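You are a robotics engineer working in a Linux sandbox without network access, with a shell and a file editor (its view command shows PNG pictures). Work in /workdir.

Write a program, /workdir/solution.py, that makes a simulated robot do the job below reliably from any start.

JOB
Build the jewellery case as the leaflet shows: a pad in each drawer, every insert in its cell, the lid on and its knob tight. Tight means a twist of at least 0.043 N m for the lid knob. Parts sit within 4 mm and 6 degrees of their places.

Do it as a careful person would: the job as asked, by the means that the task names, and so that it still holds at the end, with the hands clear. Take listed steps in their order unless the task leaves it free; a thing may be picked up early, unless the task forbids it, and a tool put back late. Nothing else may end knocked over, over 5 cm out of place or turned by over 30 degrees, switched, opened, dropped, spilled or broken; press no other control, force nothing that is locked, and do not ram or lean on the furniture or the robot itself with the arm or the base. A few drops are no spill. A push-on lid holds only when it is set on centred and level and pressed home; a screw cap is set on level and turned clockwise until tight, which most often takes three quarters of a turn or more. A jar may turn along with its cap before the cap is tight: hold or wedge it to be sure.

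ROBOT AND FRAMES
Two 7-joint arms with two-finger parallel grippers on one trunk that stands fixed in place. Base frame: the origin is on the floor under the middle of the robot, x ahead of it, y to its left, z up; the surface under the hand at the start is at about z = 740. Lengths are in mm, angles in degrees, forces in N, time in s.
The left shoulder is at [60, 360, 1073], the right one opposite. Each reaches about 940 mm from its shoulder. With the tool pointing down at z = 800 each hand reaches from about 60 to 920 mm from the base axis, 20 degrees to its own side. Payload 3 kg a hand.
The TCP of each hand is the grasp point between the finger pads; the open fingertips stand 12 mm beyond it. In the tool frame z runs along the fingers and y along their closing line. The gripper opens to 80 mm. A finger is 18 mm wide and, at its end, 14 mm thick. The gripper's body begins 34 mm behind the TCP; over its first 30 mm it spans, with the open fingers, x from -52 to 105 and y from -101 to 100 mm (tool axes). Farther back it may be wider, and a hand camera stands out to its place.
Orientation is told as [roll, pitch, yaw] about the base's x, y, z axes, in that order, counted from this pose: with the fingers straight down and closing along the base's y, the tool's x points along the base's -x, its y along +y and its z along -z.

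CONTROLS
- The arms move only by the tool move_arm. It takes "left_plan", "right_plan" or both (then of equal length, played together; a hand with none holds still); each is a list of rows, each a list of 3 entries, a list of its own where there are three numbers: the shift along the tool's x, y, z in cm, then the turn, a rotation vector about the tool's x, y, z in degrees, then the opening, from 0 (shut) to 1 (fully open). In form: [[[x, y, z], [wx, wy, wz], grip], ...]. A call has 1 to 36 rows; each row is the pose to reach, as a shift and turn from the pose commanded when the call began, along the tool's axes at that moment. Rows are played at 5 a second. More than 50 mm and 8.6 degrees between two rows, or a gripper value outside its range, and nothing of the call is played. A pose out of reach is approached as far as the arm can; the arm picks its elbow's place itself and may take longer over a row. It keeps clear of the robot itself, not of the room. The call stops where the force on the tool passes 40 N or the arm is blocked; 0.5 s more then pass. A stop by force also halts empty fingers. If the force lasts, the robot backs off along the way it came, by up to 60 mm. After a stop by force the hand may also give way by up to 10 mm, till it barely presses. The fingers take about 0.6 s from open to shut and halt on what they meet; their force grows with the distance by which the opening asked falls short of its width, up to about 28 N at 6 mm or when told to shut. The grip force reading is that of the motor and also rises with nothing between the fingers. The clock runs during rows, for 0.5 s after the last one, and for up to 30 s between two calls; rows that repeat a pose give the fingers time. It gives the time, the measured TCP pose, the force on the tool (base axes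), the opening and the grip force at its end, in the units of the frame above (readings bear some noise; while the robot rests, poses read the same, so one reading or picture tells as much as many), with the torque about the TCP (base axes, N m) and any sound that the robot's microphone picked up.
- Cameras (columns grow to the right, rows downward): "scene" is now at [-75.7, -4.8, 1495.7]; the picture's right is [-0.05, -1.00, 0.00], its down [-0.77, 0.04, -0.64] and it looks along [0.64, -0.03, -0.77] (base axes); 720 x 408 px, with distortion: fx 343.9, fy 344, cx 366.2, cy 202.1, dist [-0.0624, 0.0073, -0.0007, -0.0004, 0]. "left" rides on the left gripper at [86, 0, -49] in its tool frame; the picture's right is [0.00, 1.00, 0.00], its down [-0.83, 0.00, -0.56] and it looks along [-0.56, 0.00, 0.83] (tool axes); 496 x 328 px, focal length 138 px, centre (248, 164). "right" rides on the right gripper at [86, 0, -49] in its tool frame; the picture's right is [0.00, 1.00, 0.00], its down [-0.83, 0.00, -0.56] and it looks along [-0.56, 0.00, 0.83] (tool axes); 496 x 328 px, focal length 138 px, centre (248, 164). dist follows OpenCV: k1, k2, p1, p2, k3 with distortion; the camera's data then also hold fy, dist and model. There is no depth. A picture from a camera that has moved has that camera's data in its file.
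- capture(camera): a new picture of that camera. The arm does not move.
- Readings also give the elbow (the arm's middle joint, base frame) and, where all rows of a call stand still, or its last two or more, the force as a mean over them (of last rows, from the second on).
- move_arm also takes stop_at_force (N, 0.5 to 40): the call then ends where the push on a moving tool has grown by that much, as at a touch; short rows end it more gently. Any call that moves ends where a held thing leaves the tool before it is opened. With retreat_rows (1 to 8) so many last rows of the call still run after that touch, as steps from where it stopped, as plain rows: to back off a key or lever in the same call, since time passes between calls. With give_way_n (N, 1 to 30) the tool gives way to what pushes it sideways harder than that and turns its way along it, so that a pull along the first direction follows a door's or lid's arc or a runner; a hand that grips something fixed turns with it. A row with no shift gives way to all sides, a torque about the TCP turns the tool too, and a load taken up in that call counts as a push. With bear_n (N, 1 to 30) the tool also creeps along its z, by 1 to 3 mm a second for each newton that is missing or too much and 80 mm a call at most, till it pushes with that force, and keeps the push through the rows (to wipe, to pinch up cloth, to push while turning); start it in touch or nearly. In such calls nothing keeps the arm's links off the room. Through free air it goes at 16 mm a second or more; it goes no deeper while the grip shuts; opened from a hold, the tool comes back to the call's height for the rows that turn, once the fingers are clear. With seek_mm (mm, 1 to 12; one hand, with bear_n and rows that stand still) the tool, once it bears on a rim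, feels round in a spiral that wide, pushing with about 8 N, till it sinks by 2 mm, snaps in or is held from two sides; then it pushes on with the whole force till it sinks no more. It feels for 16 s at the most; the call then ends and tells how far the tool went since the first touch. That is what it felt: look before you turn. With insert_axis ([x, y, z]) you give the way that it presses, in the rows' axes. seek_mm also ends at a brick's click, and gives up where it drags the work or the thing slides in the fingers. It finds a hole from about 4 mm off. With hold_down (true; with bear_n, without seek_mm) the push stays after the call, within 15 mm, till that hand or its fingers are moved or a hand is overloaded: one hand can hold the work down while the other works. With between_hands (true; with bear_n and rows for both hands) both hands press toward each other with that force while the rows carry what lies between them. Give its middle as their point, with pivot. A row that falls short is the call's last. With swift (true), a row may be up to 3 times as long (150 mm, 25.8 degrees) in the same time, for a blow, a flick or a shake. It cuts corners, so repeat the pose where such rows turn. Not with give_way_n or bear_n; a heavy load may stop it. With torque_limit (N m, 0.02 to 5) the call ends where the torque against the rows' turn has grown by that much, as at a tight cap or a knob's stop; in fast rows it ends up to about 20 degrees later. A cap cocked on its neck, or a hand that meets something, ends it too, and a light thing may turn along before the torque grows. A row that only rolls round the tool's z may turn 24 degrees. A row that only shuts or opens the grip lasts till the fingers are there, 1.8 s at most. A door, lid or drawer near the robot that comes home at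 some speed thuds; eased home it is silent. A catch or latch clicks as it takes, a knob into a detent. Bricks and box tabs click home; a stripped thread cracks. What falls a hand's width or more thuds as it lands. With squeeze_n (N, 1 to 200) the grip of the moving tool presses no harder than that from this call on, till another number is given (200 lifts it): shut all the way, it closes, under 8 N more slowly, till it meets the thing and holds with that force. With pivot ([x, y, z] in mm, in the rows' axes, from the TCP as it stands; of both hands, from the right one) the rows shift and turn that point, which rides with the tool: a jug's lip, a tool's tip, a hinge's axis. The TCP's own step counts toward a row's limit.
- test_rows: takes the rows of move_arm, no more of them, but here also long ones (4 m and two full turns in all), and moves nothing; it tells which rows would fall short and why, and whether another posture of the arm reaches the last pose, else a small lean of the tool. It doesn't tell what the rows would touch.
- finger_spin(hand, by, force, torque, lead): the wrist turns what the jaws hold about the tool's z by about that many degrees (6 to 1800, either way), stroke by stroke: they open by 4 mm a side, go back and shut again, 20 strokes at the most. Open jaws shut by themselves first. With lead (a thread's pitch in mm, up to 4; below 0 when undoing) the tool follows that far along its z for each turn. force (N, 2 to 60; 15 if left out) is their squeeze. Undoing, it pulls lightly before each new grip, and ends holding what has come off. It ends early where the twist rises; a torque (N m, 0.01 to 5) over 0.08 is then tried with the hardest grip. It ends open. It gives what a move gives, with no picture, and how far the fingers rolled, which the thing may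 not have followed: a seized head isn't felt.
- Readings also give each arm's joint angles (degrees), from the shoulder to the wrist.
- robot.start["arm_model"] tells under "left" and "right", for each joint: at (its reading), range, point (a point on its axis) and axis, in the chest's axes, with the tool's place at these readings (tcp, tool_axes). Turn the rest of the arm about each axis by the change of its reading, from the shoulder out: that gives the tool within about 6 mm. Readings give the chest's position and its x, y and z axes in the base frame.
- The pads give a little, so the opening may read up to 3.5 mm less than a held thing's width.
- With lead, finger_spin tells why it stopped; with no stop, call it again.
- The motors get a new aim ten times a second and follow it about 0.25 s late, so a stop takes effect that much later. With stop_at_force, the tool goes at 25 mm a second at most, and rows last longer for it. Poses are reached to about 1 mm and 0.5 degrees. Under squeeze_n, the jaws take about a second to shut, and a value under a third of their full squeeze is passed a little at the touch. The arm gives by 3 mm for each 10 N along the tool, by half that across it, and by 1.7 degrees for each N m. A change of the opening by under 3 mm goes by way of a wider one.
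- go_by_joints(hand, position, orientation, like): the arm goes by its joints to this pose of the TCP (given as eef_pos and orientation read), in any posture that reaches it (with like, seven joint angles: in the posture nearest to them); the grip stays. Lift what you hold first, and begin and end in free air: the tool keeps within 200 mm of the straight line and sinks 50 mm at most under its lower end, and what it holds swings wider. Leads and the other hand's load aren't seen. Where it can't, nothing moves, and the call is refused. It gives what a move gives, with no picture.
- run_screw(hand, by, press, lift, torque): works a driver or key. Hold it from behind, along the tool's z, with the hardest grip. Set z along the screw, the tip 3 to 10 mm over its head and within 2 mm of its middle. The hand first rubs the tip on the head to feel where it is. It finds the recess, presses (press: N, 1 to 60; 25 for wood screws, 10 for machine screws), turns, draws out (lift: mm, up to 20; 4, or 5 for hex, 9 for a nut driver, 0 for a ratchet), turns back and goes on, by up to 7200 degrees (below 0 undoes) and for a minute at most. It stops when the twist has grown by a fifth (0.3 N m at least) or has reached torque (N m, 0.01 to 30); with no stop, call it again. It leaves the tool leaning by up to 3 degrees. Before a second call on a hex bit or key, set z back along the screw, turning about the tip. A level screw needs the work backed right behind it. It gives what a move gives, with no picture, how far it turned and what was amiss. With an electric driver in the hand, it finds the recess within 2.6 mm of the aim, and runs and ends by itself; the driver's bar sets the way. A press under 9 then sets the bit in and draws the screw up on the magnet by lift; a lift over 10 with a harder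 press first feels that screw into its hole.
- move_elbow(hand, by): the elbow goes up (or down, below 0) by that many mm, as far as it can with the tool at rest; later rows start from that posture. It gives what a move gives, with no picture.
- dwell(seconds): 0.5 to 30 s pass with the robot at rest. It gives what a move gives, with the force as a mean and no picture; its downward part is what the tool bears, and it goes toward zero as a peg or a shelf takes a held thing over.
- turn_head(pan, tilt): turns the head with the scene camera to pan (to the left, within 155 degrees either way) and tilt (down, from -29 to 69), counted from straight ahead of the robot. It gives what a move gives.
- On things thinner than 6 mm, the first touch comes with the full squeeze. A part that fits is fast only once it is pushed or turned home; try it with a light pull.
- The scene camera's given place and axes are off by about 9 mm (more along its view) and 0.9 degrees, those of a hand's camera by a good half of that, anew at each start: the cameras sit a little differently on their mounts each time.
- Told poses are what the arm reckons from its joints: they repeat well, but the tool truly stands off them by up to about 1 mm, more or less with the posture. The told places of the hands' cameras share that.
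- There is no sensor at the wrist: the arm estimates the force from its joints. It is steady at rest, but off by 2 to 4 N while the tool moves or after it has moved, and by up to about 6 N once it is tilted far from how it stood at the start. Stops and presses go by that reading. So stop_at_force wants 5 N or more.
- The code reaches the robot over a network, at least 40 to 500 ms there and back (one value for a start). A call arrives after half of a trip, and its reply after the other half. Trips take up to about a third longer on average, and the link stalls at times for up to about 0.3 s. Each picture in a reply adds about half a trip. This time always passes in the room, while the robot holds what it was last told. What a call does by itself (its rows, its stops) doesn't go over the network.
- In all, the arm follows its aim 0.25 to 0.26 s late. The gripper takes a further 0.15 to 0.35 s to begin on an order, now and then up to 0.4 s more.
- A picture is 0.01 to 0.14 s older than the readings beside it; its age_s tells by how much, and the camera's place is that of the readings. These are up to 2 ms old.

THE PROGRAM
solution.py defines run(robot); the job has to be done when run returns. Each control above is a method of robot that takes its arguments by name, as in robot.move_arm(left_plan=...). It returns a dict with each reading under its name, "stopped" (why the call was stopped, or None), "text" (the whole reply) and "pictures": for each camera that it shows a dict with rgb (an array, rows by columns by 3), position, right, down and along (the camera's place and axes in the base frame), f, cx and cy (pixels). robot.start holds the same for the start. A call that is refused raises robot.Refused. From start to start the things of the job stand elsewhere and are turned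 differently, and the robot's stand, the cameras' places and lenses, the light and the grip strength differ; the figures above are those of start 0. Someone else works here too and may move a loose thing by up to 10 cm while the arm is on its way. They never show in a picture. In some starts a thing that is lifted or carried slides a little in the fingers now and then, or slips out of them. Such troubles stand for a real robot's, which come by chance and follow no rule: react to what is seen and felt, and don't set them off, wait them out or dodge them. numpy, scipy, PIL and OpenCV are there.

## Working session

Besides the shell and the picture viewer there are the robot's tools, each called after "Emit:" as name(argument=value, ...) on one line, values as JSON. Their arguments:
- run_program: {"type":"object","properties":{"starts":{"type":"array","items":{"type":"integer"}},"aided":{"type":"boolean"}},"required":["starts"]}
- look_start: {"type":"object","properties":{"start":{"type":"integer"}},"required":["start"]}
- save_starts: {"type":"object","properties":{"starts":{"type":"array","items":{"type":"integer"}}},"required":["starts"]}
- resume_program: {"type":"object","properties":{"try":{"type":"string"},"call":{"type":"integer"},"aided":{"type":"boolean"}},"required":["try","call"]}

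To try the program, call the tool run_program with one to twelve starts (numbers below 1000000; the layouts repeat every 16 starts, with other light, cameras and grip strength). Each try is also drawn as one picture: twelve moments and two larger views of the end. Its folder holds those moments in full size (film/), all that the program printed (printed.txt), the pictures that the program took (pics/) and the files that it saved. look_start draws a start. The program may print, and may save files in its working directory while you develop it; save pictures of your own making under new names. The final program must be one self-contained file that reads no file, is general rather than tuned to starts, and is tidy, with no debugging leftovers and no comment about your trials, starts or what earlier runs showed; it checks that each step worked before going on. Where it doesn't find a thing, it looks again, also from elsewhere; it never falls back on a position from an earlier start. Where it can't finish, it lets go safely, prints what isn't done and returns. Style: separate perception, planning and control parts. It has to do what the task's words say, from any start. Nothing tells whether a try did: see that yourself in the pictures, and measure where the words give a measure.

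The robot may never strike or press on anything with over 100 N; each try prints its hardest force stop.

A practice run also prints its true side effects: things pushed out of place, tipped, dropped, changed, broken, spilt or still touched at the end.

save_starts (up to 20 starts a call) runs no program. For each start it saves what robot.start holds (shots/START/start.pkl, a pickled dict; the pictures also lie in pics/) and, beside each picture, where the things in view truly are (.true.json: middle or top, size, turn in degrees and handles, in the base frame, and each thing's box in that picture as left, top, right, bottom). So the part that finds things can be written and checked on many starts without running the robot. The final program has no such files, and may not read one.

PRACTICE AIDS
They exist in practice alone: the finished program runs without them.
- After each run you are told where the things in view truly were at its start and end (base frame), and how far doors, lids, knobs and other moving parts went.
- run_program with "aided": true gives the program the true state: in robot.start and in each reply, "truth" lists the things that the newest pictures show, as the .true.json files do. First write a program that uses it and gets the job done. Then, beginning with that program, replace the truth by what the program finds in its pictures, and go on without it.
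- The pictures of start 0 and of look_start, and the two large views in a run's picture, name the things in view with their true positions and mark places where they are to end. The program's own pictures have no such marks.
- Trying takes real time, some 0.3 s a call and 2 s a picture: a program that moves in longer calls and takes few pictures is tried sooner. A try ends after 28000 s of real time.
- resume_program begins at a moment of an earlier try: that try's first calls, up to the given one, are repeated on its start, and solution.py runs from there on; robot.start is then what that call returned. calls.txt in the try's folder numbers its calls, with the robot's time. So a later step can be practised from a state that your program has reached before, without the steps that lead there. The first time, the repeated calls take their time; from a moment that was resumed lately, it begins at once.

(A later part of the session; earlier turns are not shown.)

```bash
cd /workdir && cat src/60_build.py
```

```text
SURVEY = [(600, 200, 960, 70, -10), (620, 130, 1020, 0, 15), (620, 400, 1020, 0, 15), (600, 250, 960, -90, 0), (600, 230, 960, -180, 10)]
BACKS = {PILLOW: (80, 50, 25, 0), DRAWER: (30, 0)}


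class Handler:
    """Moves the arms over the table, looks for things and shifts them."""

    def __init__(self, robot):
        self.bench = Bench()
        self.arms = [Arm(robot, name, self.bench) for name in ("left", "right")]
        self.planner = Planner(self.bench, self.arms)

    # ------------------------------------------------------------------------------------- moving

    def move(self, arm, goal, grip=None, rest=0):
        """Takes the tool to the goal over everything on the table."""
        for _ in range(2):
            if arm.load is not None:
                reached = arm.play(self.planner.carriage(arm, goal) + [goal] * rest)
            else:
                reached = arm.go(*(self.planner.flight(arm, goal) if self.bench.ground else [goal]), grip=grip, rest=rest)
            if reached:
                return
            note("travel failed", gap(goal, arm.pose), arm.joints, _told(arm.reply))
            if "out of reach" in arm.reply["text"]:
                arm.go(raised(arm.aim, max(0.0, TABLE_Z + 220 - arm.aim[2, 3])))
                arm.unwind()
        raise Setback(f"the {arm.name} arm didn't get there")

    def park(self, arm):
        """Takes an arm out of the other one's way, and its elbow up."""
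        if not arm.parked:
            spot = shift(600, arm.reach.side * 620, 990)
            yaw = np.clip(arm.reach.wrist_turn(arm.aim), -110, 110) + arm.reach.wrist_middle + arm.reach.bearing(spot)
            self.move(arm, tool_pose(spot[:3, 3], yaw))
            arm.parked = True
            if arm.wound_up:
                note("wound", arm.joints)
                arm.unwind()

    def travel(self, arm, goal, grip=None, rest=0):
        for other in self.arms:
            if other is not arm:
                self.park(other)
        arm.parked = False
        self.move(arm, goal, grip, rest)

    # ------------------------------------------------------------------------------------ looking

    def survey(self):
        """Finds all the parts, and which way the case faces."""
        views = []
        for arm in self.arms:
            self.park(arm)
        for arm in self.arms:
            for x, y, z, yaw, pitch in SURVEY:
                self.travel(arm, tool_pose((x, arm.reach.side * y, z), arm.reach.side * yaw, pitch), FULL_OPENING, rest=3)
                views.append(arm.look())
        missing = self.bench.take_stock(views)
        if missing:
            raise Stuck("not found: " + ", ".join(shape.name for shape in missing))
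        case = self.bench.all(CASE)[0]
        for side in (1, -1):
            if not face_case(case, views):
                views += self.side_view(case, side)
        face_case(case, views)

    def side_view(self, case, side):
        """A slanting view of one of the case's long sides, if an arm can get one."""
        space, points = Space(self.bench), hand_points(FULL_OPENING)
        for distance, yaw, arm in itertools.product((90, 50), (0, 45, -45), self.arms):
            tool = case.pose @ tool_pose((0, side * (55 + distance), 130), yaw - side * 90)
            if arm.reach.cost(tool) < np.inf and space.clearance(apply(tool, points)) > 15:
                self.travel(arm, tool, rest=3)
                return [arm.look()]
        return []

    def look_down(self, arm, tool, top, grip=None, backs=None):
        if arm.wound_up and arm.load is None:
            self.park(arm)
        self.travel(arm, self.planner.lookout(arm, tool, top, backs or (50, 25, 0)), grip, rest=3)
        return arm.look()

    def locate(self, arm, thing, view):
        """Measures a thing on the table anew. If it isn't there, it searches round about and returns False."""
        if self.bench.measure_standing(thing, view):
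            self.bench.keep_track(view, thing)
            return True
        views, vantages = [view], self.planner.vantages(arm, thing.position)
        while not self.bench.search(thing, views):
            if not vantages:
                raise Stuck(f"the {thing.shape.name} is nowhere to be seen")
            self.travel(arm, vantages.pop(0), rest=3)
            views.append(arm.look())
        return False

    def find_lost(self):
        thing, arm = self.bench.lost, next(arm for arm in self.arms if not arm.parked)
        thing.pose = standing(*thing.position[:2], TABLE_Z, yaw_of(thing.pose))
        self.locate(arm, thing, self.look_down(arm, arm.aim, TABLE_Z + 70, 60))
        self.bench.lost = None

    # ----------------------------------------------------------------------------------- handling

    def pick(self, plan):
        """Picks the thing up. False if it turns out to stand otherwise than planned for."""
        arm, thing, grasp = plan.arm, plan.thing, plan.grasp
        expected, top = thing.pose, thing.position[2] + thing.shape.height
        view = self.look_down(arm, grasp.on(thing), top, max(grasp.opening, 40), BACKS.get(thing.shape))
        if thing.host is not None:
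            self.bench.measure(thing.host, view, ON_TABLE)
            self.bench.measure(thing, view, (2, 1, 0, 0.5, 0, 1))
        elif not self.locate(arm, thing, view):
            return False
        if not close(expected, thing.pose, 6, 8) or thing.shape is PILLOW and self.bench.lengthwise[thing] < 1.2:
            return False
        goal = grasp.on(thing)
        above = raised(goal, thing.shape.height - grasp.tips + 6)
        self.travel(arm, above, grasp.opening, rest=1)
        if arm.feel(goal[:3, 3] - arm.pose[:3, 3], 8, 5) < 2.5 and arm.take(thing, grasp):
            return True
        note("pick failed")
        arm.go(above)
        return False

    def stand(self, plan):
        """Stands the held thing on the table."""
        arm, thing = plan.arm, plan.thing
        self.travel(arm, raised(plan.goal @ inverse(thing.seat), 12))
        if arm.feel(-12.3 * UP) > 9:
            self.bench.keep_track(self.look_down(arm, arm.aim, TABLE_Z + 40), thing)
            raise Setback(f"something is in the {thing.shape.name}'s way")
        arm.let_go(None, plan.goal, 9)
        arm.go(raised(arm.aim, thing.shape.height - plan.grasp.tips + 12))

    def carry_out(self, plan):
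        """Moves a thing from one spot on the table to another. True if it is there."""
        picked = self.pick(plan)
        if picked:
            self.stand(plan)
        return picked

    def set_down(self, arm, reserved):
        """Stands the held thing on a free spot near by."""
        plan = self.planner.set_down(Plan(0, arm, arm.load, arm.grasp, None), reserved)
        if plan is None:
            raise Stuck(f"there is no room to set the {arm.load.shape.name} down")
        self.stand(plan)

    def drag(self, plan):
        arm, thing = plan.arm, plan.thing
        start = thing.pose
        self.locate(arm, thing, self.look_down(arm, plan.grasp.on(thing), TABLE_Z + thing.shape.height, 0))
        if gap(start, thing.pose)[0] > 6:
            return
        self.travel(arm, raised(plan.grasp.on(thing), 6))
        arm.feel(-9 * UP, 5, 2)
        move = make_pose(plan.goal[:3, 3] - thing.position)
        arm.play(arm.reach.leg(arm.aim, move @ arm.aim, 8), bear_n=5)
        note("drag", arm.pose[:3, 3], arm.force, arm.reply["stopped"])
        thing.pose = move @ thing.pose
        arm.go(raised(arm.aim, 15))

    def move_aside(self, thing, reserved, onward):
        """One step toward having a thing at a free spot from which onward() gives a plan for it."""
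        plan = self.planner.move_aside(thing, reserved, onward)
        note("aside", thing, plan and (plan.cost, plan.arm.name, plan.goal[:2, 3]))
        if plan is not None:
            return self.carry_out(plan)
        plan = self.planner.drag(thing)
        if plan is None:
            raise Stuck(f"the {thing.shape.name} can't be moved")
        return self.drag(plan)
```

```bash
cd /workdir && cat src/70_job.py
```

```text
TIGHT = 0.07      # N m; the job asks for 0.043


class Builder(Handler):
    """Does the steps of the leaflet."""

    def __init__(self, robot):
        super().__init__(robot)
        self.case, self.places, self.site, self.sited = None, [], None, False

    # ------------------------------------------------------------------------------------ fitting

    def inspect(self, plan, place):
        """Looks at the place from above. False if it is no longer where the plan has it."""
        arm, host, before = plan.arm, place.host, place.host.pose
        tool = host.pose @ place.way(plan.grasp, plan.goal)[0] @ plan.grasp.pose
        view = self.look_down(arm, tool, host.position[2] + place.rim, 60, (120, 90, 60, 30) if place.shape is DRAWER else BACKS.get(host.shape))
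        if host.host is not None:
            self.bench.measure(host, view, (10, 10, 0.3, 0, 0, 10))
        elif not self.locate(arm, host, view):
            return False
        return close(before, host.pose, 10, 8)

    def line_up(self, plan, place):
        """Holds the part just over its place, corrected by a look at both from close by. False if the place has moved."""
        arm, thing, host = plan.arm, plan.thing, place.host

        def entry():
            return host.pose @ place.way(plan.grasp, plan.goal)[0] @ inverse(thing.seat)

        self.travel(arm, raised(entry(), 5), rest=3)
        view = arm.look()
        if place.shape is not PILLOW:
            self.bench.measure_held(thing, view)
        if not self.bench.measure(host, view, (1, 1, 0.03, 0, 0, 0.5), (4, 2.5, 1.5)):
            if not self.inspect(plan, place):
                return False
            self.travel(arm, raised(entry(), 5))
        return arm.arrive(entry(), 10 * UP, apply(thing.seat, thing.shape.vertices))

    def lower_in(self, plan, place):
        """Lowers the part into its place, feeling round if it meets the rim. True if it got in."""
        arm, thing, host = plan.arm, plan.thing, place.host
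        _, inside, release = (host.pose @ pose for pose in place.way(plan.grasp, plan.goal))
        allowed = 8 if place.shape in DIVIDERS else 2

        def short():
            return thing.position[2] - inside[2, 3]

        arm.feel(-(short() + (0 if place.shape in DROPPED_IN else 3)) * UP, 7, 2.5)
        if short() > allowed and place.shape is not ROLL:
            arm.press(8, seek_mm=2.5)
        note("short", short())
        if short() > allowed:
            return False
        start, move = arm.pose, (release - inside)[:3, 3]
        for _ in range(2 * bool(place.off_wall)):
            rest = move * (1 - (arm.pose - start)[:3, 3] @ move / (move @ move))
            arm.go(make_pose(rest) @ arm.aim, rest=2)
            note("sideways", move, (arm.pose - start)[:3, 3])
        return True

    def press_down(self, arm, place, thing, clear):
        """Presses on a part with the shut fingertips, from that height. True if it is as low as it belongs."""
        top = thing.position + place.host.pose[:3, :3] @ (0, 1.5 * place.off_wall, thing.shape.height - 2 * (thing.shape is PILLOW))
        touch = self.planner.pressing_pose(arm, thing, top)
        arm.go(raised(arm.aim, clear + TIP - arm.aim[2, 3]))
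        if touch is None:
            return True
        arm.go(raised(touch, clear - top[2]), grip=0, rest=4)
        for force in (7, 12):
            arm.feel((touch[2, 3] - 3 - arm.pose[2, 3]) * UP, force, 3)
            excess = arm.pose[2, 3] - touch[2, 3]
            if excess < 1.6:
                break
        note("excess", thing, excess)
        arm.go(raised(arm.aim, clear + TIP - arm.aim[2, 3]))
        if excess > 2.6:
            thing.ride(None)
            self.bench.lost = thing
        return excess <= 2.6

    def fit_insert(self, plan, place):
        arm, thing = plan.arm, plan.thing
        if not (self.line_up(plan, place) and self.lower_in(plan, place)):
            return False
        if place.shape is LID:
            arm.press(15)
        top = thing.position[2] + thing.shape.height
        arm.let_go(place.host, plan.goal)
        if place.shape in DIVIDERS:
            arm.go(raised(arm.aim, 30))
            return True
        return self.press_down(arm, place, thing, top + 6)

    def fit_knob(self, plan, place):
        arm, knob = plan.arm, plan.thing
        if not (self.line_up(plan, place) and self.lower_in(plan, place)):
            return False
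        centre, top = arm.pose[:3, 3], knob.position[2] + KNOB.height
        knob.host, knob.seat, arm.load = place.host, shift(z=KNOB_HOME), None
        for _ in range(8):
            tight = arm.spin(360, TIGHT)
            arm.go(make_pose(centre, arm.aim[:3, :3]), rest=2)
            if tight and arm.spin(90, TIGHT):
                break
        return self.press_down(arm, place, knob, top + 6)

    def fit_drawer(self, plan, place):
        """Starts the drawer into its bay, lets go and pushes it home."""
        arm, drawer, case = plan.arm, plan.thing, place.host
        way = [case.pose @ pose @ inverse(drawer.seat) for pose in place.way(plan.grasp, plan.goal)]
        outward = -case.pose[:3, 1]
        arm.go(raised(arm.aim, BAY_FLOOR + 1.4))
        arm.arrive(way[0], 8 * outward, apply(drawer.seat, DRAWER.vertices))
        rows = [between(a, b, k / count) for a, b, count in zip(way, way[1:], (4, 2, 5, 5)) for k in range(1, count + 1)]
        arm.play([arm.aim @ inverse(way[0]) @ row for row in rows], stop_at_force=10)
        note("drawer in", (inverse(case.pose) @ drawer.pose)[:3, 3], arm.force, arm.reply["stopped"])
        arm.let_go(None, standing(*drawer.position[:2], TABLE_Z, yaw_of(drawer.pose)))
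        arm.go(raised(arm.aim, 22))
        for _ in range(4):
            out = self.drawer_out(arm, drawer, place)
            if not 1.5 < out < np.inf:
                break
            self.push_drawer(arm, drawer, out)
        if out < 3:
            drawer.host, drawer.seat = case, place.seat
        return out < 3

    def drawer_out(self, arm, drawer, place):
        """Looks by how much a drawer stands out of its bay; infinite if it isn't in the bay at all."""
        case = place.host
        front = case.pose @ tool_pose((place.seat[0, 3], -CASE_SIZE[1] / 2, 0), 90)
        view = self.look_down(arm, front, TABLE_Z + CASE_SIZE[2], 60)
        self.locate(arm, case, view)
        aside, out = ((inverse(case.pose) @ drawer.pose - place.seat)[:2, 3]) * (1, -1)
        note("out", aside, out)
        if out > DRAWER_SIZE[1] - 15 or abs(aside) > 12:
            drawer.pose = standing(*drawer.position[:2], TABLE_Z, yaw_of(drawer.pose))
            return np.inf
        drawer.pose = case.pose @ shift(y=-out) @ place.seat
        self.bench.measure(drawer, view, (0.3, 5, 0.3, 0, 0, 0.1))
        return (place.seat - inverse(case.pose) @ drawer.pose)[1, 3]

    def push_drawer(self, arm, drawer, distance):
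        """Pushes on the drawer's front, over its knob, with the shut fingertips."""
        touch = drawer.pose @ tool_pose((0, -DRAWER_SIZE[1] / 2 - 10.6, 22.5 + TIP), 90, -8)
        inward = drawer.pose[:3, 1]
        self.travel(arm, raised(make_pose(-10 * inward) @ touch, 15), 0, rest=2)
        arm.feel(-15 * UP, 7, 5)
        short = arm.feel((10 + distance + 2) * inward, 10, 5)
        drawer.pose = make_pose((distance + 2 - short) * inward) @ drawer.pose
        arm.go(make_pose(-12 * inward) @ arm.aim)

    # ------------------------------------------------------------------------------------- the job

    def open_places(self):
        return [place for place in self.places if place.part is None]

    def needs_lane(self):
        return any(place.shape is DRAWER for place in self.open_places())

    def reserved(self):
        """The room that must stay free round the case."""
        site = self.case.pose if self.site is None else self.site
        return [Thing(CASE_ROOM, site)] + [Thing(LANE, site)] * self.needs_lane()

    def make_way(self, thing):
        """Moves a thing to where it can be taken to its place later."""
        case, place = self.case, next(place for place in self.open_places() if place.shape is thing.shape)

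        def onward():
            start, case.pose = case.pose, case.pose if self.site is None else self.site
            plan = self.planner.direct(thing, place)
            case.pose = start
            return plan

        self.move_aside(thing, self.reserved(), onward)

    def set_up_case(self):
        """One step toward having the case at a site where it can be filled."""
        case, planner = self.case, self.planner
        if self.site is None:
            self.site = planner.site(case, self.open_places(), self.needs_lane())
        if self.site is None:
            raise Stuck("there is no room for the case")
        for thing in planner.in_the_way(case, self.site):
            return self.make_way(thing)
        site, self.site = self.site, None
        self.sited = close(site, case.pose, 5, 4)
        if not self.sited:
            plan = planner.put_down(planner.picks(case, MOVING_GRASPS[CASE]), site, Space(self.bench, [case]))
            self.sited = plan is not None and self.carry_out(plan)

    def fill(self, place):
        """One step toward having a part in the place."""
        if place.host is self.case and not self.planner.stands_well(self.case, place):
            self.sited = False
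            return
        spare = [thing for thing in self.bench.all(place.shape) if thing.host is None or thing.host.shape is RACK]
        spare = [thing for thing in spare if place.is_ready_for(thing)] or spare
        in_lane = self.planner.in_lane(self.case, self.case.pose) if place.shape is DRAWER else []
        spare = [thing for thing in spare if thing in in_lane] or spare
        plan = cheapest(filter(None, (self.planner.direct(thing, place) for thing in spare)))
        note("fill", place.name, plan and (plan.cost, plan.arm.name, plan.thing.position))
        blockers = [thing for thing in in_lane if plan is None or thing is not plan.thing]
        if blockers or plan is None:
            self.make_way(min(blockers or spare, key=place.is_ready_for))
        elif not place.is_ready_for(plan.thing):
            self.carry_out(plan)
        elif self.inspect(plan, place) and self.pick(plan):
            if {DRAWER: self.fit_drawer, KNOB: self.fit_knob}.get(place.shape, self.fit_insert)(plan, place):
                place.part = plan.thing

    def step(self, place):
        for arm in self.arms:
            if arm.load is not None:
                return self.set_down(arm, self.reserved())
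        if self.bench.lost is not None:
            return self.find_lost()
        return self.fill(place) if self.sited else self.set_up_case()

    def build(self):
        if self.case is None:
            self.survey()
            self.case = self.bench.all(CASE)[0]
            self.places = leaflet_places(self.case, self.bench.all(DRAWER), self.bench.all(LID)[0])
            checkpoint(self)
        for place in self.open_places():
            for _ in range(24):
                try:
                    self.step(place)
                except Setback as why:
                    note("SETBACK", why)
                checkpoint(self)
                if place.part is not None:
                    break
            else:
                raise Stuck(f"{place.name} doesn't go in")
        for arm in self.arms:
            self.park(arm)


def run(robot):
    Builder(robot).build()
```

```bash
cd /workdir && cat src/10_geometry.py src/20_models.py src/30_vision.py
```

```text
"""Builds the jewellery case of the leaflet with two arms and their hand cameras.

The file has five parts: geometry, the models of the parts, perception (finding and measuring
things in pictures), planning (grasps, free places, reach) and control (moves and the job's steps).
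Lengths are in mm. A pose is a 4 x 4 matrix; a part's origin is the middle of its underside.
"""
import collections
import itertools

import cv2
import numpy as np
from scipy import ndimage
from scipy.spatial import ConvexHull
from scipy.spatial.transform import Rotation

# ======================================================================================== geometry

TOOL_DOWN = np.diag([-1.0, 1.0, -1.0, 1.0])
UP = np.array([0.0, 0.0, 1.0])


def make_pose(position=(0, 0, 0), rotation=np.eye(3)):
    pose = np.eye(4)
    pose[:3, :3], pose[:3, 3] = rotation, position
    return pose


def shift(x=0.0, y=0.0, z=0.0):
    return make_pose((x, y, z))


def turn(x=0.0, y=0.0, z=0.0):
    """The pose of a rotation vector in degrees."""
    return make_pose(rotation=Rotation.from_rotvec(np.radians([x, y, z])).as_matrix())


def standing(x, y, z, yaw):
    return shift(x, y, z) @ turn(z=yaw)


def inverse(pose):
    return make_pose(-pose[:3, :3].T @ pose[:3, 3], pose[:3, :3].T)


def apply(pose, points):
    return np.asarray(points, float) @ pose[:3, :3].T + pose[:3, 3]


def to_vector(pose):
    """Shift (mm) and rotation vector (degrees) of a pose, as six numbers."""
    return np.r_[pose[:3, 3], np.degrees(Rotation.from_matrix(pose[:3, :3]).as_rotvec())]


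def from_vector(vector):
    return shift(*vector[:3]) @ turn(*vector[3:])


def yaw_of(pose):
    return float(np.degrees(np.arctan2(pose[1, 0], pose[0, 0])))


def tilt_of(pose):
    return float(np.degrees(np.arccos(np.clip(pose[2, 2], -1, 1))))


def wrap(angle, period=360.0):
    return (angle + period / 2) % period - period / 2


def gap(a, b):
    """Distance (mm) and angle (degrees) between two poses."""
    step = to_vector(inverse(a) @ b)
    return float(np.linalg.norm(step[:3])), float(np.linalg.norm(step[3:]))


def close(a, b, distance, angle):
    return bool(np.all(np.less(gap(a, b), (distance, angle))))


def between(a, b, share):
    return a @ from_vector(to_vector(inverse(a) @ b) * share)


def raised(pose, height):
    return shift(z=height) @ pose


class Solid:
    """A convex body of one colour."""

    def __init__(self, vertices, colour):
        self.vertices, self.colour = np.asarray(vertices, float), colour
        self.planes = np.unique(ConvexHull(self.vertices).equations.round(6), axis=0)

    def depths(self, origin, rays):
        """How far along each ray the body begins; infinite where the ray misses it."""
        rate = rays @ self.planes[:, :3].T
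        rate[np.abs(rate) < 1e-12] = 1e-12
        reach = -(self.planes[:, :3] @ origin + self.planes[:, 3]) / rate
        enter = np.where(rate < 0, reach, -np.inf).max(axis=1)
        leave = np.where(rate > 0, reach, np.inf).min(axis=1)
        return np.where((enter <= leave) & (enter > 0), enter, np.inf)


def span(extent):
    return (-extent / 2, extent / 2) if np.isscalar(extent) else extent


def box(x, y, z, colour):
    """A box; each extent is a pair of bounds or a width about zero."""
    return Solid(list(itertools.product(span(x), span(y), span(z))), colour)


def turned_body(profile, colour, sides=24):
    """A body of revolution about z from (radius, z) pairs."""
    angles = np.linspace(0, 2 * np.pi, sides, endpoint=False)
    return Solid([(r * np.cos(a), r * np.sin(a), z) for r, z in profile for a in angles], colour)


def frame(outer, inner, z, colour):
    """Four walls between an outer and an inner rectangle."""
    (ox, oy), (ix, iy) = outer, inner
    return ([box(ox, sorted((s * iy / 2, s * oy / 2)), z, colour) for s in (-1, 1)]
            + [box(sorted((s * ix / 2, s * ox / 2)), iy, z, colour) for s in (-1, 1)])



def tool_pose(position, yaw, pitch=0.0):
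    """The tool pointing down and turned by yaw; a positive pitch lifts the camera's side."""
    return make_pose(position) @ turn(z=yaw) @ turn(y=pitch) @ TOOL_DOWN


def tool_yaw(pose):
    axes = pose @ TOOL_DOWN
    return float(np.degrees(np.arctan2(axes[1, 0] - axes[0, 1], axes[0, 0] + axes[1, 1])))

# ========================================================================================== models

TABLE_Z = 740.0
TIP = 12.0              # the fingertips stand this far beyond the TCP
FULL_OPENING = 80.0


class Shape:
    """A kind of part: its solids, its main colour and the turns about z that leave it the same."""

    def __init__(self, name, solids, colour=None, symmetry=(0, 180)):
        self.name, self.solids, self.colour, self.symmetry = name, solids, colour, symmetry
        self.vertices = np.concatenate([solid.vertices for solid in solids])
        self.size = np.ptp(self.vertices, axis=0)
        self.height = self.size[2]
        self.radius = np.linalg.norm(self.vertices[:, :2], axis=1).max()


class Thing:
    """A shape at a pose. A thing with a host (a drawer, the case, a hand) rides with it."""

    def __init__(self, shape, pose, host=None):
        self.shape, self.host, self.seat = shape, host, pose

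    @property
    def pose(self):
        return self.seat if self.host is None else self.host.pose @ self.seat

    @pose.setter
    def pose(self, pose):
        self.seat = pose if self.host is None else inverse(self.host.pose) @ pose

    @property
    def position(self):
        return self.pose[:3, 3]

    @property
    def carried(self):
        return self.host is not None and (self.host.shape.name == "hand" or self.host.carried)

    def ride(self, host):
        pose = self.pose
        self.host = host
        self.pose = pose

    def rides(self, other):
        return self.host is not None and (self.host is other or self.host.rides(other))


CASE_SIZE = np.array([167.8, 109.8, 68.6])
TRAY_SIZE = CASE_SIZE[:2] - 12.0
TRAY_FLOOR, SLOT_X, SLOT_WIDTH = 38.6, 26.5, 4.0
BAY_FLOOR, BAY_PITCH = 3.0, 55.0
DRAWER_SIZE, DRAWER_FLOOR = np.array([50.4, 105.8, 28.8]), 2.0
LID_TOP, STUD_TOP, LID_SKIRT = 12.6, 21.5, 9.6
KNOB_HOME, THREAD_PITCH, THREAD_LENGTH = 13.0, 0.8, 3.1


def case_shape():
    length, width, height = CASE_SIZE
    x, y, lining = length / 2 - 3, width / 2 - 3, (TRAY_FLOOR, height - 0.9)
    solids = frame((length, width), (2 * x, 2 * y), (0, height), "red") + [box(2 * x, 2 * y, (0, TRAY_FLOOR), "cream")]
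    near, far = SLOT_X - SLOT_WIDTH / 2, SLOT_X + SLOT_WIDTH / 2
    for side in (-1, 1):
        for piece in ((-x, -far), (-near, near), (far, x)):
            solids.append(box(piece, sorted((side * y, side * (y - 3))), lining, "cream"))
        for piece in ((3 - y, -SLOT_WIDTH / 2), (SLOT_WIDTH / 2, y - 3)):
            solids.append(box(sorted((side * x, side * (x - 3))), piece, lining, "cream"))
    return Shape("case", solids, "red", (0,))


def drawer_shape():
    width, length, height = DRAWER_SIZE
    inner = (width - 3.5, length - 3.5)
    solids = frame((width, length), inner, (0, height), "red") + [box(*inner, (0, DRAWER_FLOOR), "grey")]
    solids += frame(inner, (inner[0] - 0.4, inner[1] - 0.4), (DRAWER_FLOOR, 16), "grey")
    for profile in ([(3, 0), (3, 6.8)], [(5.9, 6.8), (5.9, 10.7)]):
        handle = turned_body(profile, "wood", 16).vertices
        solids.append(Solid(apply(shift(0, -length / 2, 14.7) @ turn(x=90), handle), "wood"))
    return Shape("drawer", solids, "red", (0,))


def lid_shape():
    solids = frame((174, 117), (153.4, 96.4), (LID_TOP - 3, LID_TOP), "red")
    solids += frame((174, 117), (169, 112), (0, LID_TOP - 3), "red")
    solids += [turned_body([(7.6, 12.4), (7.6, 13.0)], "wood"),
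               turned_body([(2.5, 13.0), (2.5, STUD_TOP - 2), (0.7, STUD_TOP)], "wood", 12)]
    return Shape("lid", solids, "red")


def knob_shape():
    solids = [turned_body([(6.9, 0), (6.9, 10.9)], "wood"),
              turned_body([(10.6, 10.9), (11.6, 11.9), (11.6, 21.9), (10.6, 22.9)], "wood")]
    return Shape("knob", solids, "wood", (0, 90, 180, 270))


def roll_shape():
    arc = [(7.25 * np.cos(a), 12.2 + 4.5 * np.sin(a)) for a in np.linspace(0, np.pi, 9)]
    section = [(-7.25, 0), (7.25, 0)] + arc
    return Shape("ring roll", [Solid([(x, y, z) for x in span(48.1) for y, z in section], "dark")], "dark")


def pillow_shape():
    size, radius = np.array([48.6, 46.3, 25.8]), 7.3
    angles = np.linspace(0, np.pi / 2, 4)
    corner = np.array([(np.cos(e) * np.cos(a), np.cos(e) * np.sin(a), np.sin(e)) for e in angles for a in angles])
    vertices = np.concatenate([(size / 2 - radius + radius * corner) * signs
                               for signs in itertools.product((-1, 1), repeat=3)])
    return Shape("watch pillow", [Solid(np.unique(vertices.round(4), axis=0) + (0, 0, size[2] / 2), "pillow")], "pillow")


def hand_shape(opening):
    """The fingers and the gripper's body, a little larger than they are, in the tool frame."""
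    outline = [(11, -2, 15), (11, 16, 15), (13, -2, -10), (13, 20, -10), (14, -2, -40), (14, 30, -40)]
    fingers = [Solid([(sign * x, side * (opening / 2 + y), z) for sign in (-1, 1) for x, y, z in outline], "hand")
               for side in (-1, 1)]
    return Shape("hand", fingers + [box((-52, 24), 210, (-100, -31), "hand")])


CASE, DRAWER, LID, KNOB = case_shape(), drawer_shape(), lid_shape(), knob_shape()
ROLL, PILLOW = roll_shape(), pillow_shape()
PAD = Shape("drawer pad", [box(45.0, 100.4, (0, 15.7), "dark")], "dark")
STUD_PAD = Shape("stud pad", [box(47.9, 45.7, (0, 15.8), "blue")], "blue")
LONG_DIVIDER = Shape("long divider", [box(160.0, 2.4, (0, 28), "wood")], "wood")
SHORT_DIVIDER = Shape("short divider", [box(102.3, 2.4, (0, 28), "wood")], "wood")
RACK = Shape("rack", [box(84.4, 94.7, (0, 15), "wood")], "wood", (0,))
RACK_SEATS = [(LONG_DIVIDER, shift(0, 32, 5)), (SHORT_DIVIDER, shift(0, 0, 5)), (SHORT_DIVIDER, shift(0, -32, 5))]
FULL_RACK = Shape("full rack", RACK.solids + [Solid(apply(seat, shape.vertices), "wood") for shape, seat in RACK_SEATS],
                  "wood", (0,))

# ====================================================================================== perception


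def soft(value, low, high):
    return np.clip((value - low) / (high - low), 0, 1)


def sample(image, points):
    """Bilinear samples of an image at an (n, m, 2) array of pixel positions."""
    points = points.astype(np.float32)
    return cv2.remap(image, points[..., 0], points[..., 1], cv2.INTER_LINEAR,
                     borderMode=cv2.BORDER_REPLICATE)


def told_pose(picture):
    axes = np.array([picture["right"], picture["down"], picture["along"]], float).T
    return make_pose(picture["position"], Rotation.from_matrix(axes).as_matrix())


class Camera:
    """A hand's camera: how it is said to sit on the tool, and how it is found to."""

    def __init__(self, picture, tool):
        self.told_mount = inverse(tool) @ told_pose(picture)
        self.mount = self.told_mount


class View:
    """A picture with its camera, balanced so that the table is neutral and of brightness one."""

    def __init__(self, picture, camera, tool, opening, bench):
        rgb = np.asarray(picture["rgb"], np.float32)[..., :3]
        self.camera, self.f = camera, float(picture["f"])
        self.centre = np.array([picture["cx"], picture["cy"]], float) - 0.5
        self.tool = make_pose(tool[:3, 3], (told_pose(picture) @ inverse(camera.told_mount))[:3, :3])
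        self.hand, self.beside_hand = [Thing(hand_shape(opening), self.tool)], None
        self.carried = {thing: Thing(thing.shape, thing.pose) for thing in bench.things if thing.carried}
        self.height, self.width = rgb.shape[:2]
        self.image = (rgb / self._table_colour(rgb, bench)).astype(np.float32)
        smooth = cv2.GaussianBlur(self.image, (0, 0), 0.6)
        self.gradients = [cv2.Scharr(smooth, cv2.CV_32F, *d, scale=1 / 32) for d in ((1, 0), (0, 1))]
        red, green, blue = np.moveaxis(smooth, 2, 0)
        self.brightness = smooth.mean(axis=2)
        redness = (red - green) / (red + green + 0.08)
        warmth = (green - blue) / (green + blue + 0.08)
        red_line = cv2.morphologyEx(redness - warmth.clip(0), cv2.MORPH_TOPHAT, np.ones((5, 5), np.uint8))
        self.colours = {
            "red": np.maximum(soft(redness, 0.10, 0.24) * soft(-warmth, -0.08, -0.02),
                              soft(red_line, 0.025, 0.065) * soft(redness - warmth.clip(0), 0.01, 0.04) * soft(self.brightness, 0.35, 0.5)),
            "wood": soft((red - blue) / (red + blue + 0.08), 0.10, 0.20) * soft(warmth, 0.02, 0.07),
            "blue": soft((blue - red) / (blue + red + 0.08), 0.18, 0.32),
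            "dark": soft(-smooth.max(axis=2), -0.45, -0.28) * soft(-np.abs(redness), -0.25, -0.13)
            * soft((red - blue) / (blue + red + 0.08), -0.3, -0.15),
        }

    @property
    def pose(self):
        return self.tool @ self.camera.mount

    def _table_colour(self, rgb, bench):
        """The usual colour of the pixels that look at the bare table."""
        rows, columns = np.mgrid[0:self.height:3, 0:self.width:3].reshape(2, -1)
        points = self.on_plane(np.c_[columns, rows], TABLE_Z)
        if bench.ground is None:
            on_table = (points[:, 0] > 420) & (points[:, 0] < 800) & (np.abs(points[:, 1]) < 380)
        else:
            on_table = bench.ground.room_at(points) > 15
        for covers in (bench.things, ()):
            bare = on_table & (self.unhidden(covers)[rows, columns] > 0.9)
            if bare.sum() > 300:
                break
        pixels = rgb[rows, columns][bare if bare.sum() > 300 else slice(None)] + 1.0
        brightness = pixels.sum(axis=1)
        return np.median(pixels[brightness > 0.7 * np.median(brightness)], axis=0)

    def project(self, points):
        local = apply(inverse(self.pose), points)
        return local[..., :2] / np.maximum(local[..., 2:], 1.0) * self.f + self.centre

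    def depth(self, points):
        return apply(inverse(self.pose), points)[..., 2]

    def rays(self, pixels):
        flat = (np.asarray(pixels, float) - self.centre) / self.f
        return np.concatenate([flat, np.ones_like(flat[..., :1])], axis=-1) @ self.pose[:3, :3].T

    def on_plane(self, pixels, z):
        rays = self.rays(pixels)
        return self.pose[:3, 3] + rays * (z - self.pose[2, 3]) / np.minimum(rays[..., 2:], -1e-3)

    def holds(self, pixels, margin=0.0):
        return ((pixels >= margin) & (pixels <= np.array([self.width, self.height]) - 1 - margin)).all(axis=-1)

    def layer(self, colour):
        """How much each pixel has that colour. A pillow has the table's hue and only stands out as lighter."""
        if colour != "pillow":
            return self.colours[colour]
        plain = 1 - np.max(list(self.colours.values()), axis=0)
        around = cv2.GaussianBlur(self.brightness * plain, (0, 0), 16) / (cv2.GaussianBlur(plain, (0, 0), 16) + 1e-3)
        neutral = soft(-np.abs(self.image[..., 2] - self.image[..., 0]) / (self.brightness + 0.05), -0.2, -0.1)
        lighter = soft(self.brightness / (around + 0.01), 0.85, 1.3)
        return (plain * neutral * (lighter - 0.33) + 0.33).astype(np.float32)

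    def unhidden(self, things=()):
        """One where neither the hand, nor what it holds, nor any of the things covers the picture."""
        if self.beside_hand is None:
            rows, columns = np.mgrid[0:self.height:4, 0:self.width:4] + 1.5
            free = np.isinf(self.first_hits(np.c_[columns.ravel(), rows.ravel()], self.hand)[0])
            self.beside_hand = cv2.resize(free.reshape(rows.shape).astype(np.float32), (self.width, self.height))
        mask = self.beside_hand.copy()
        for thing in [thing for thing in things if not thing.carried] + list(self.carried.values()):
            corners = apply(thing.pose, thing.shape.vertices)
            if self.depth(corners).min() > 5:
                outline = cv2.convexHull(np.rint(self.project(corners)).astype(np.int32))
                cv2.polylines(cv2.fillConvexPoly(mask, outline, 0), [outline], True, 0, 3)
        return mask

    def first_hits(self, pixels, things):
        """Depth and colour of the nearest modelled solid at each pixel."""
        rays = self.rays(pixels)
        nearest, colour = np.full(len(pixels), np.inf), np.full(len(pixels), "table", dtype="U6")
        for thing in things:
            to_thing = inverse(thing.pose)
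            origin, local_rays = apply(to_thing, self.pose[:3, 3]), rays @ to_thing[:3, :3].T
            for solid in thing.shape.solids:
                corners = apply(thing.pose, solid.vertices)
                depth, outline = self.depth(corners), self.project(corners)
                if depth.max() < 5:
                    continue
                near = np.arange(len(pixels))
                if depth.min() > 5:
                    near = near[((pixels >= outline.min(axis=0)) & (pixels <= outline.max(axis=0))).all(axis=1)]
                if len(near):
                    found = solid.depths(origin, local_rays[near])
                    closer = found < nearest[near]
                    nearest[near[closer]], colour[near[closer]] = found[closer], solid.colour
        return nearest, colour


class Edges:
    """Points on the visible outlines of a thing's model, and where the picture shows them."""

    def __init__(self, view, thing, others=(), spacing=3.0):
        self.view, self.thing = view, thing
        found = [self._outline(index, solid, spacing) for index, solid in enumerate(thing.shape.solids)]
        found = [part for part in found if part is not None] or [np.zeros((0, 9))]
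        table = np.concatenate(found)
        pixels = view.project(apply(thing.pose, table[:, :3]))
        inside = view.holds(pixels, 4)
        table, pixels = table[inside], pixels[inside]
        scene = [thing] + view.hand + [other for other in others if other is not thing and not other.carried]
        scene += [then for other, then in view.carried.items() if other is not thing]
        steps = np.array([-0.05, 0.05, -1.8, 1.8])[:, None, None]
        depths, colours = view.first_hits((pixels + steps * table[:, 3:5]).reshape(-1, 2), scene)
        depths, colours = depths.reshape(4, -1), colours.reshape(4, -1)
        own_depth = view.depth(apply(thing.pose, table[:, :3]))
        own_colour = np.array([solid.colour for solid in thing.shape.solids])[table[:, 5].astype(int)]
        keep = ((depths[0] > own_depth - 1.0) & (colours[0] == own_colour) & (colours[1] != own_colour)
                & (depths[1] > own_depth - 1.0) & (colours != "hand").all(axis=0)
                & (colours[2] == colours[0]) & (colours[3] == colours[1])
                & ~((colours[1] == "dark") & (thing.shape is DRAWER)))
        self.points, self.normals, self.source = table[keep, :3], table[keep, 3:5], table[keep, 5:]
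        self.inner, self.outer = colours[0][keep], colours[1][keep]
        self.seen, self.weights = pixels[keep], np.zeros(keep.sum())

    def _outline(self, index, solid, spacing):
        """Rows of: point in the thing's frame, outward normal in the picture, solid, two vertices, share."""
        view = self.view
        corners = apply(self.thing.pose, solid.vertices)
        depth = view.depth(corners)
        if depth.min() < 5 or solid.colour == "hand":
            return None
        flat = view.project(corners)
        first = cv2.convexHull(flat.astype(np.float32), returnPoints=False).ravel()
        second = np.roll(first, -1)
        along = flat[second] - flat[first]
        length = np.linalg.norm(along, axis=1) + 1e-9
        ends = np.cumsum(length)
        marks = np.arange(spacing / 2, min(ends[-1], 4000), spacing)
        side = np.searchsorted(ends, marks)
        along = along / length[:, None]
        to_end = ends[side] - marks
        sharp = (along * np.roll(along, -1, axis=0)).sum(axis=1) < 0.8
        clear = ~((sharp[side] & (to_end < 1.2)) | (np.roll(sharp, 1)[side] & (length[side] - to_end < 1.2)))
        side, share = side[clear], 1 - to_end[clear] / length[side[clear]]
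        a, b = first[side], second[side]
        share = share * depth[a] / (share * depth[a] + (1 - share) * depth[b])
        points = solid.vertices[a] + share[:, None] * (solid.vertices[b] - solid.vertices[a])
        return np.c_[points, along[side, 1], -along[side, 0], np.full(len(a), index), a, b, share]

    def search(self, reach):
        """Looks across each outline point for the nearest edge that has the right colours."""
        view, normals = self.view, self.normals
        if not len(normals):
            return self
        pixels = view.project(apply(self.thing.pose, self.points))
        offsets = np.arange(-np.ceil(reach) - 2, np.ceil(reach) + 2.1, 0.5)
        line = pixels[:, None] + offsets[None, :, None] * normals[:, None]
        sideways = np.c_[-normals[:, 1], normals[:, 0]][:, None]
        slope = sum(sample(view.gradients[k], line + t * sideways) * normals[:, k, None, None]
                    for k in (0, 1) for t in (-0.8, 0.8)) / 2
        strength = np.linalg.norm(slope, axis=2)
        red_side = ((self.outer == "red") * 1.0 - (self.inner == "red")) * (self.inner != "wood") * (self.outer != "wood")
        reddening = (slope[..., 0] - slope[..., 1:].mean(axis=2)) * red_side[:, None]
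        strength = np.where(red_side[:, None] != 0, 3 * reddening.clip(0), strength)
        agreement = np.zeros_like(strength)
        for name, colour in view.colours.items():
            profile = sample(colour, line)
            drop = np.roll(profile, 3, axis=1) - np.roll(profile, -4, axis=1)
            rise = np.roll(profile, -3, axis=1) - np.roll(profile, 4, axis=1)
            agreement = np.maximum(agreement, np.where((self.inner == name)[:, None], drop, 0))
            agreement = np.maximum(agreement, np.where((self.outer == name)[:, None], rise, 0))
        plain = ~np.isin(self.inner, list(view.colours)) & ~np.isin(self.outer, list(view.colours))
        agreement[plain] = np.where(self.inner[plain, None] == "pillow", 0.6 + 0.4 * (slope[plain].sum(axis=2) < 0), 0.3)
        peak = (strength >= np.roll(strength, 1, axis=1)) & (strength > np.roll(strength, -1, axis=1))
        usable = peak & (np.abs(offsets) <= reach) & view.holds(line, 1.5)
        quality = usable * soft(agreement, 0.15, 0.6) * soft(strength, 0.015, 0.12)
        best = (quality * np.exp(-0.5 * (offsets / reach) ** 2)).argmax(axis=1).clip(2, len(offsets) - 3)
        rows = np.arange(len(best))
        near = np.stack([strength[rows, best + k] for k in range(-2, 3)], axis=1)
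        curve = near @ np.array([2, -1, -2, -1, 2]) / 7
        fine = np.clip(-(near @ np.arange(-2, 3) / 10) / np.minimum(curve, -1e-6), -1, 1) * 0.5
        self.seen = pixels + (offsets[best] + fine)[:, None] * normals
        self.weights = quality[rows, best]
        return self

    def residuals(self):
        """Distances in pixels from the model's outline to the edges found."""
        return ((self.seen - self.view.project(apply(self.thing.pose, self.points))) * self.normals).sum(axis=1)

    def jacobians(self, about=np.eye(4)):
        """How the outline moves with a frame on the thing and with the camera, each in its own axes."""
        to_camera = inverse(self.view.pose) @ self.thing.pose
        local = apply(to_camera, self.points)
        rate = np.c_[self.normals, -(self.normals * local[:, :2]).sum(axis=1) / local[:, 2]]
        rate *= self.view.f / local[:, 2:]
        own = rate @ (to_camera @ about)[:3, :3]
        return (np.c_[own, np.radians(np.cross(apply(inverse(about), self.points), own))],
                -np.c_[rate, np.radians(np.cross(local, rate))])

    def robust_weights(self, scale):
        return self.weights / (1 + (self.residuals() / scale) ** 2) ** 2


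def support(sets, tolerance=1.3):
    """The share of an outline that has edges close by: along the thing or across it, whichever is less."""
    close = np.concatenate([(np.abs(edges.residuals()) < tolerance) & (edges.weights > 0.1) for edges in sets])
    across = np.concatenate([np.abs(edges.jacobians()[0][:, :2]).argmax(axis=1) for edges in sets])
    if len(close) < 8:
        return 0.0
    return min((close[across == k].sum() + 6 * close.mean()) / ((across == k).sum() + 6) for k in (0, 1))


def fit_pose(thing, views, freedom, others=(), reaches=(6, 4, 2.5, 1.5), about=np.eye(4)):
    """Moves a thing's pose till its outline lies on the edges in the views, and returns the support.

    freedom gives the spread allowed in each of the six coordinates of a frame on the thing."""
    start, prior = thing.pose @ about, 1 / np.maximum(freedom, 1e-3) ** 2
    for reach in reaches:
        sets = [Edges(view, thing, others).search(reach) for view in views]
        for scale in (reach, reach / 2, reach / 3):
            normal, pull = np.diag(prior), -prior * to_vector(inverse(start) @ thing.pose @ about)
            for edges in sets:
                rate, weights = edges.jacobians(about)[0], edges.robust_weights(scale)
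                normal = normal + (rate.T * weights) @ rate
                pull = pull + (rate.T * weights) @ edges.residuals()
            thing.pose = thing.pose @ about @ from_vector(np.linalg.solve(normal, pull)) @ inverse(about)
    return support(sets)
```

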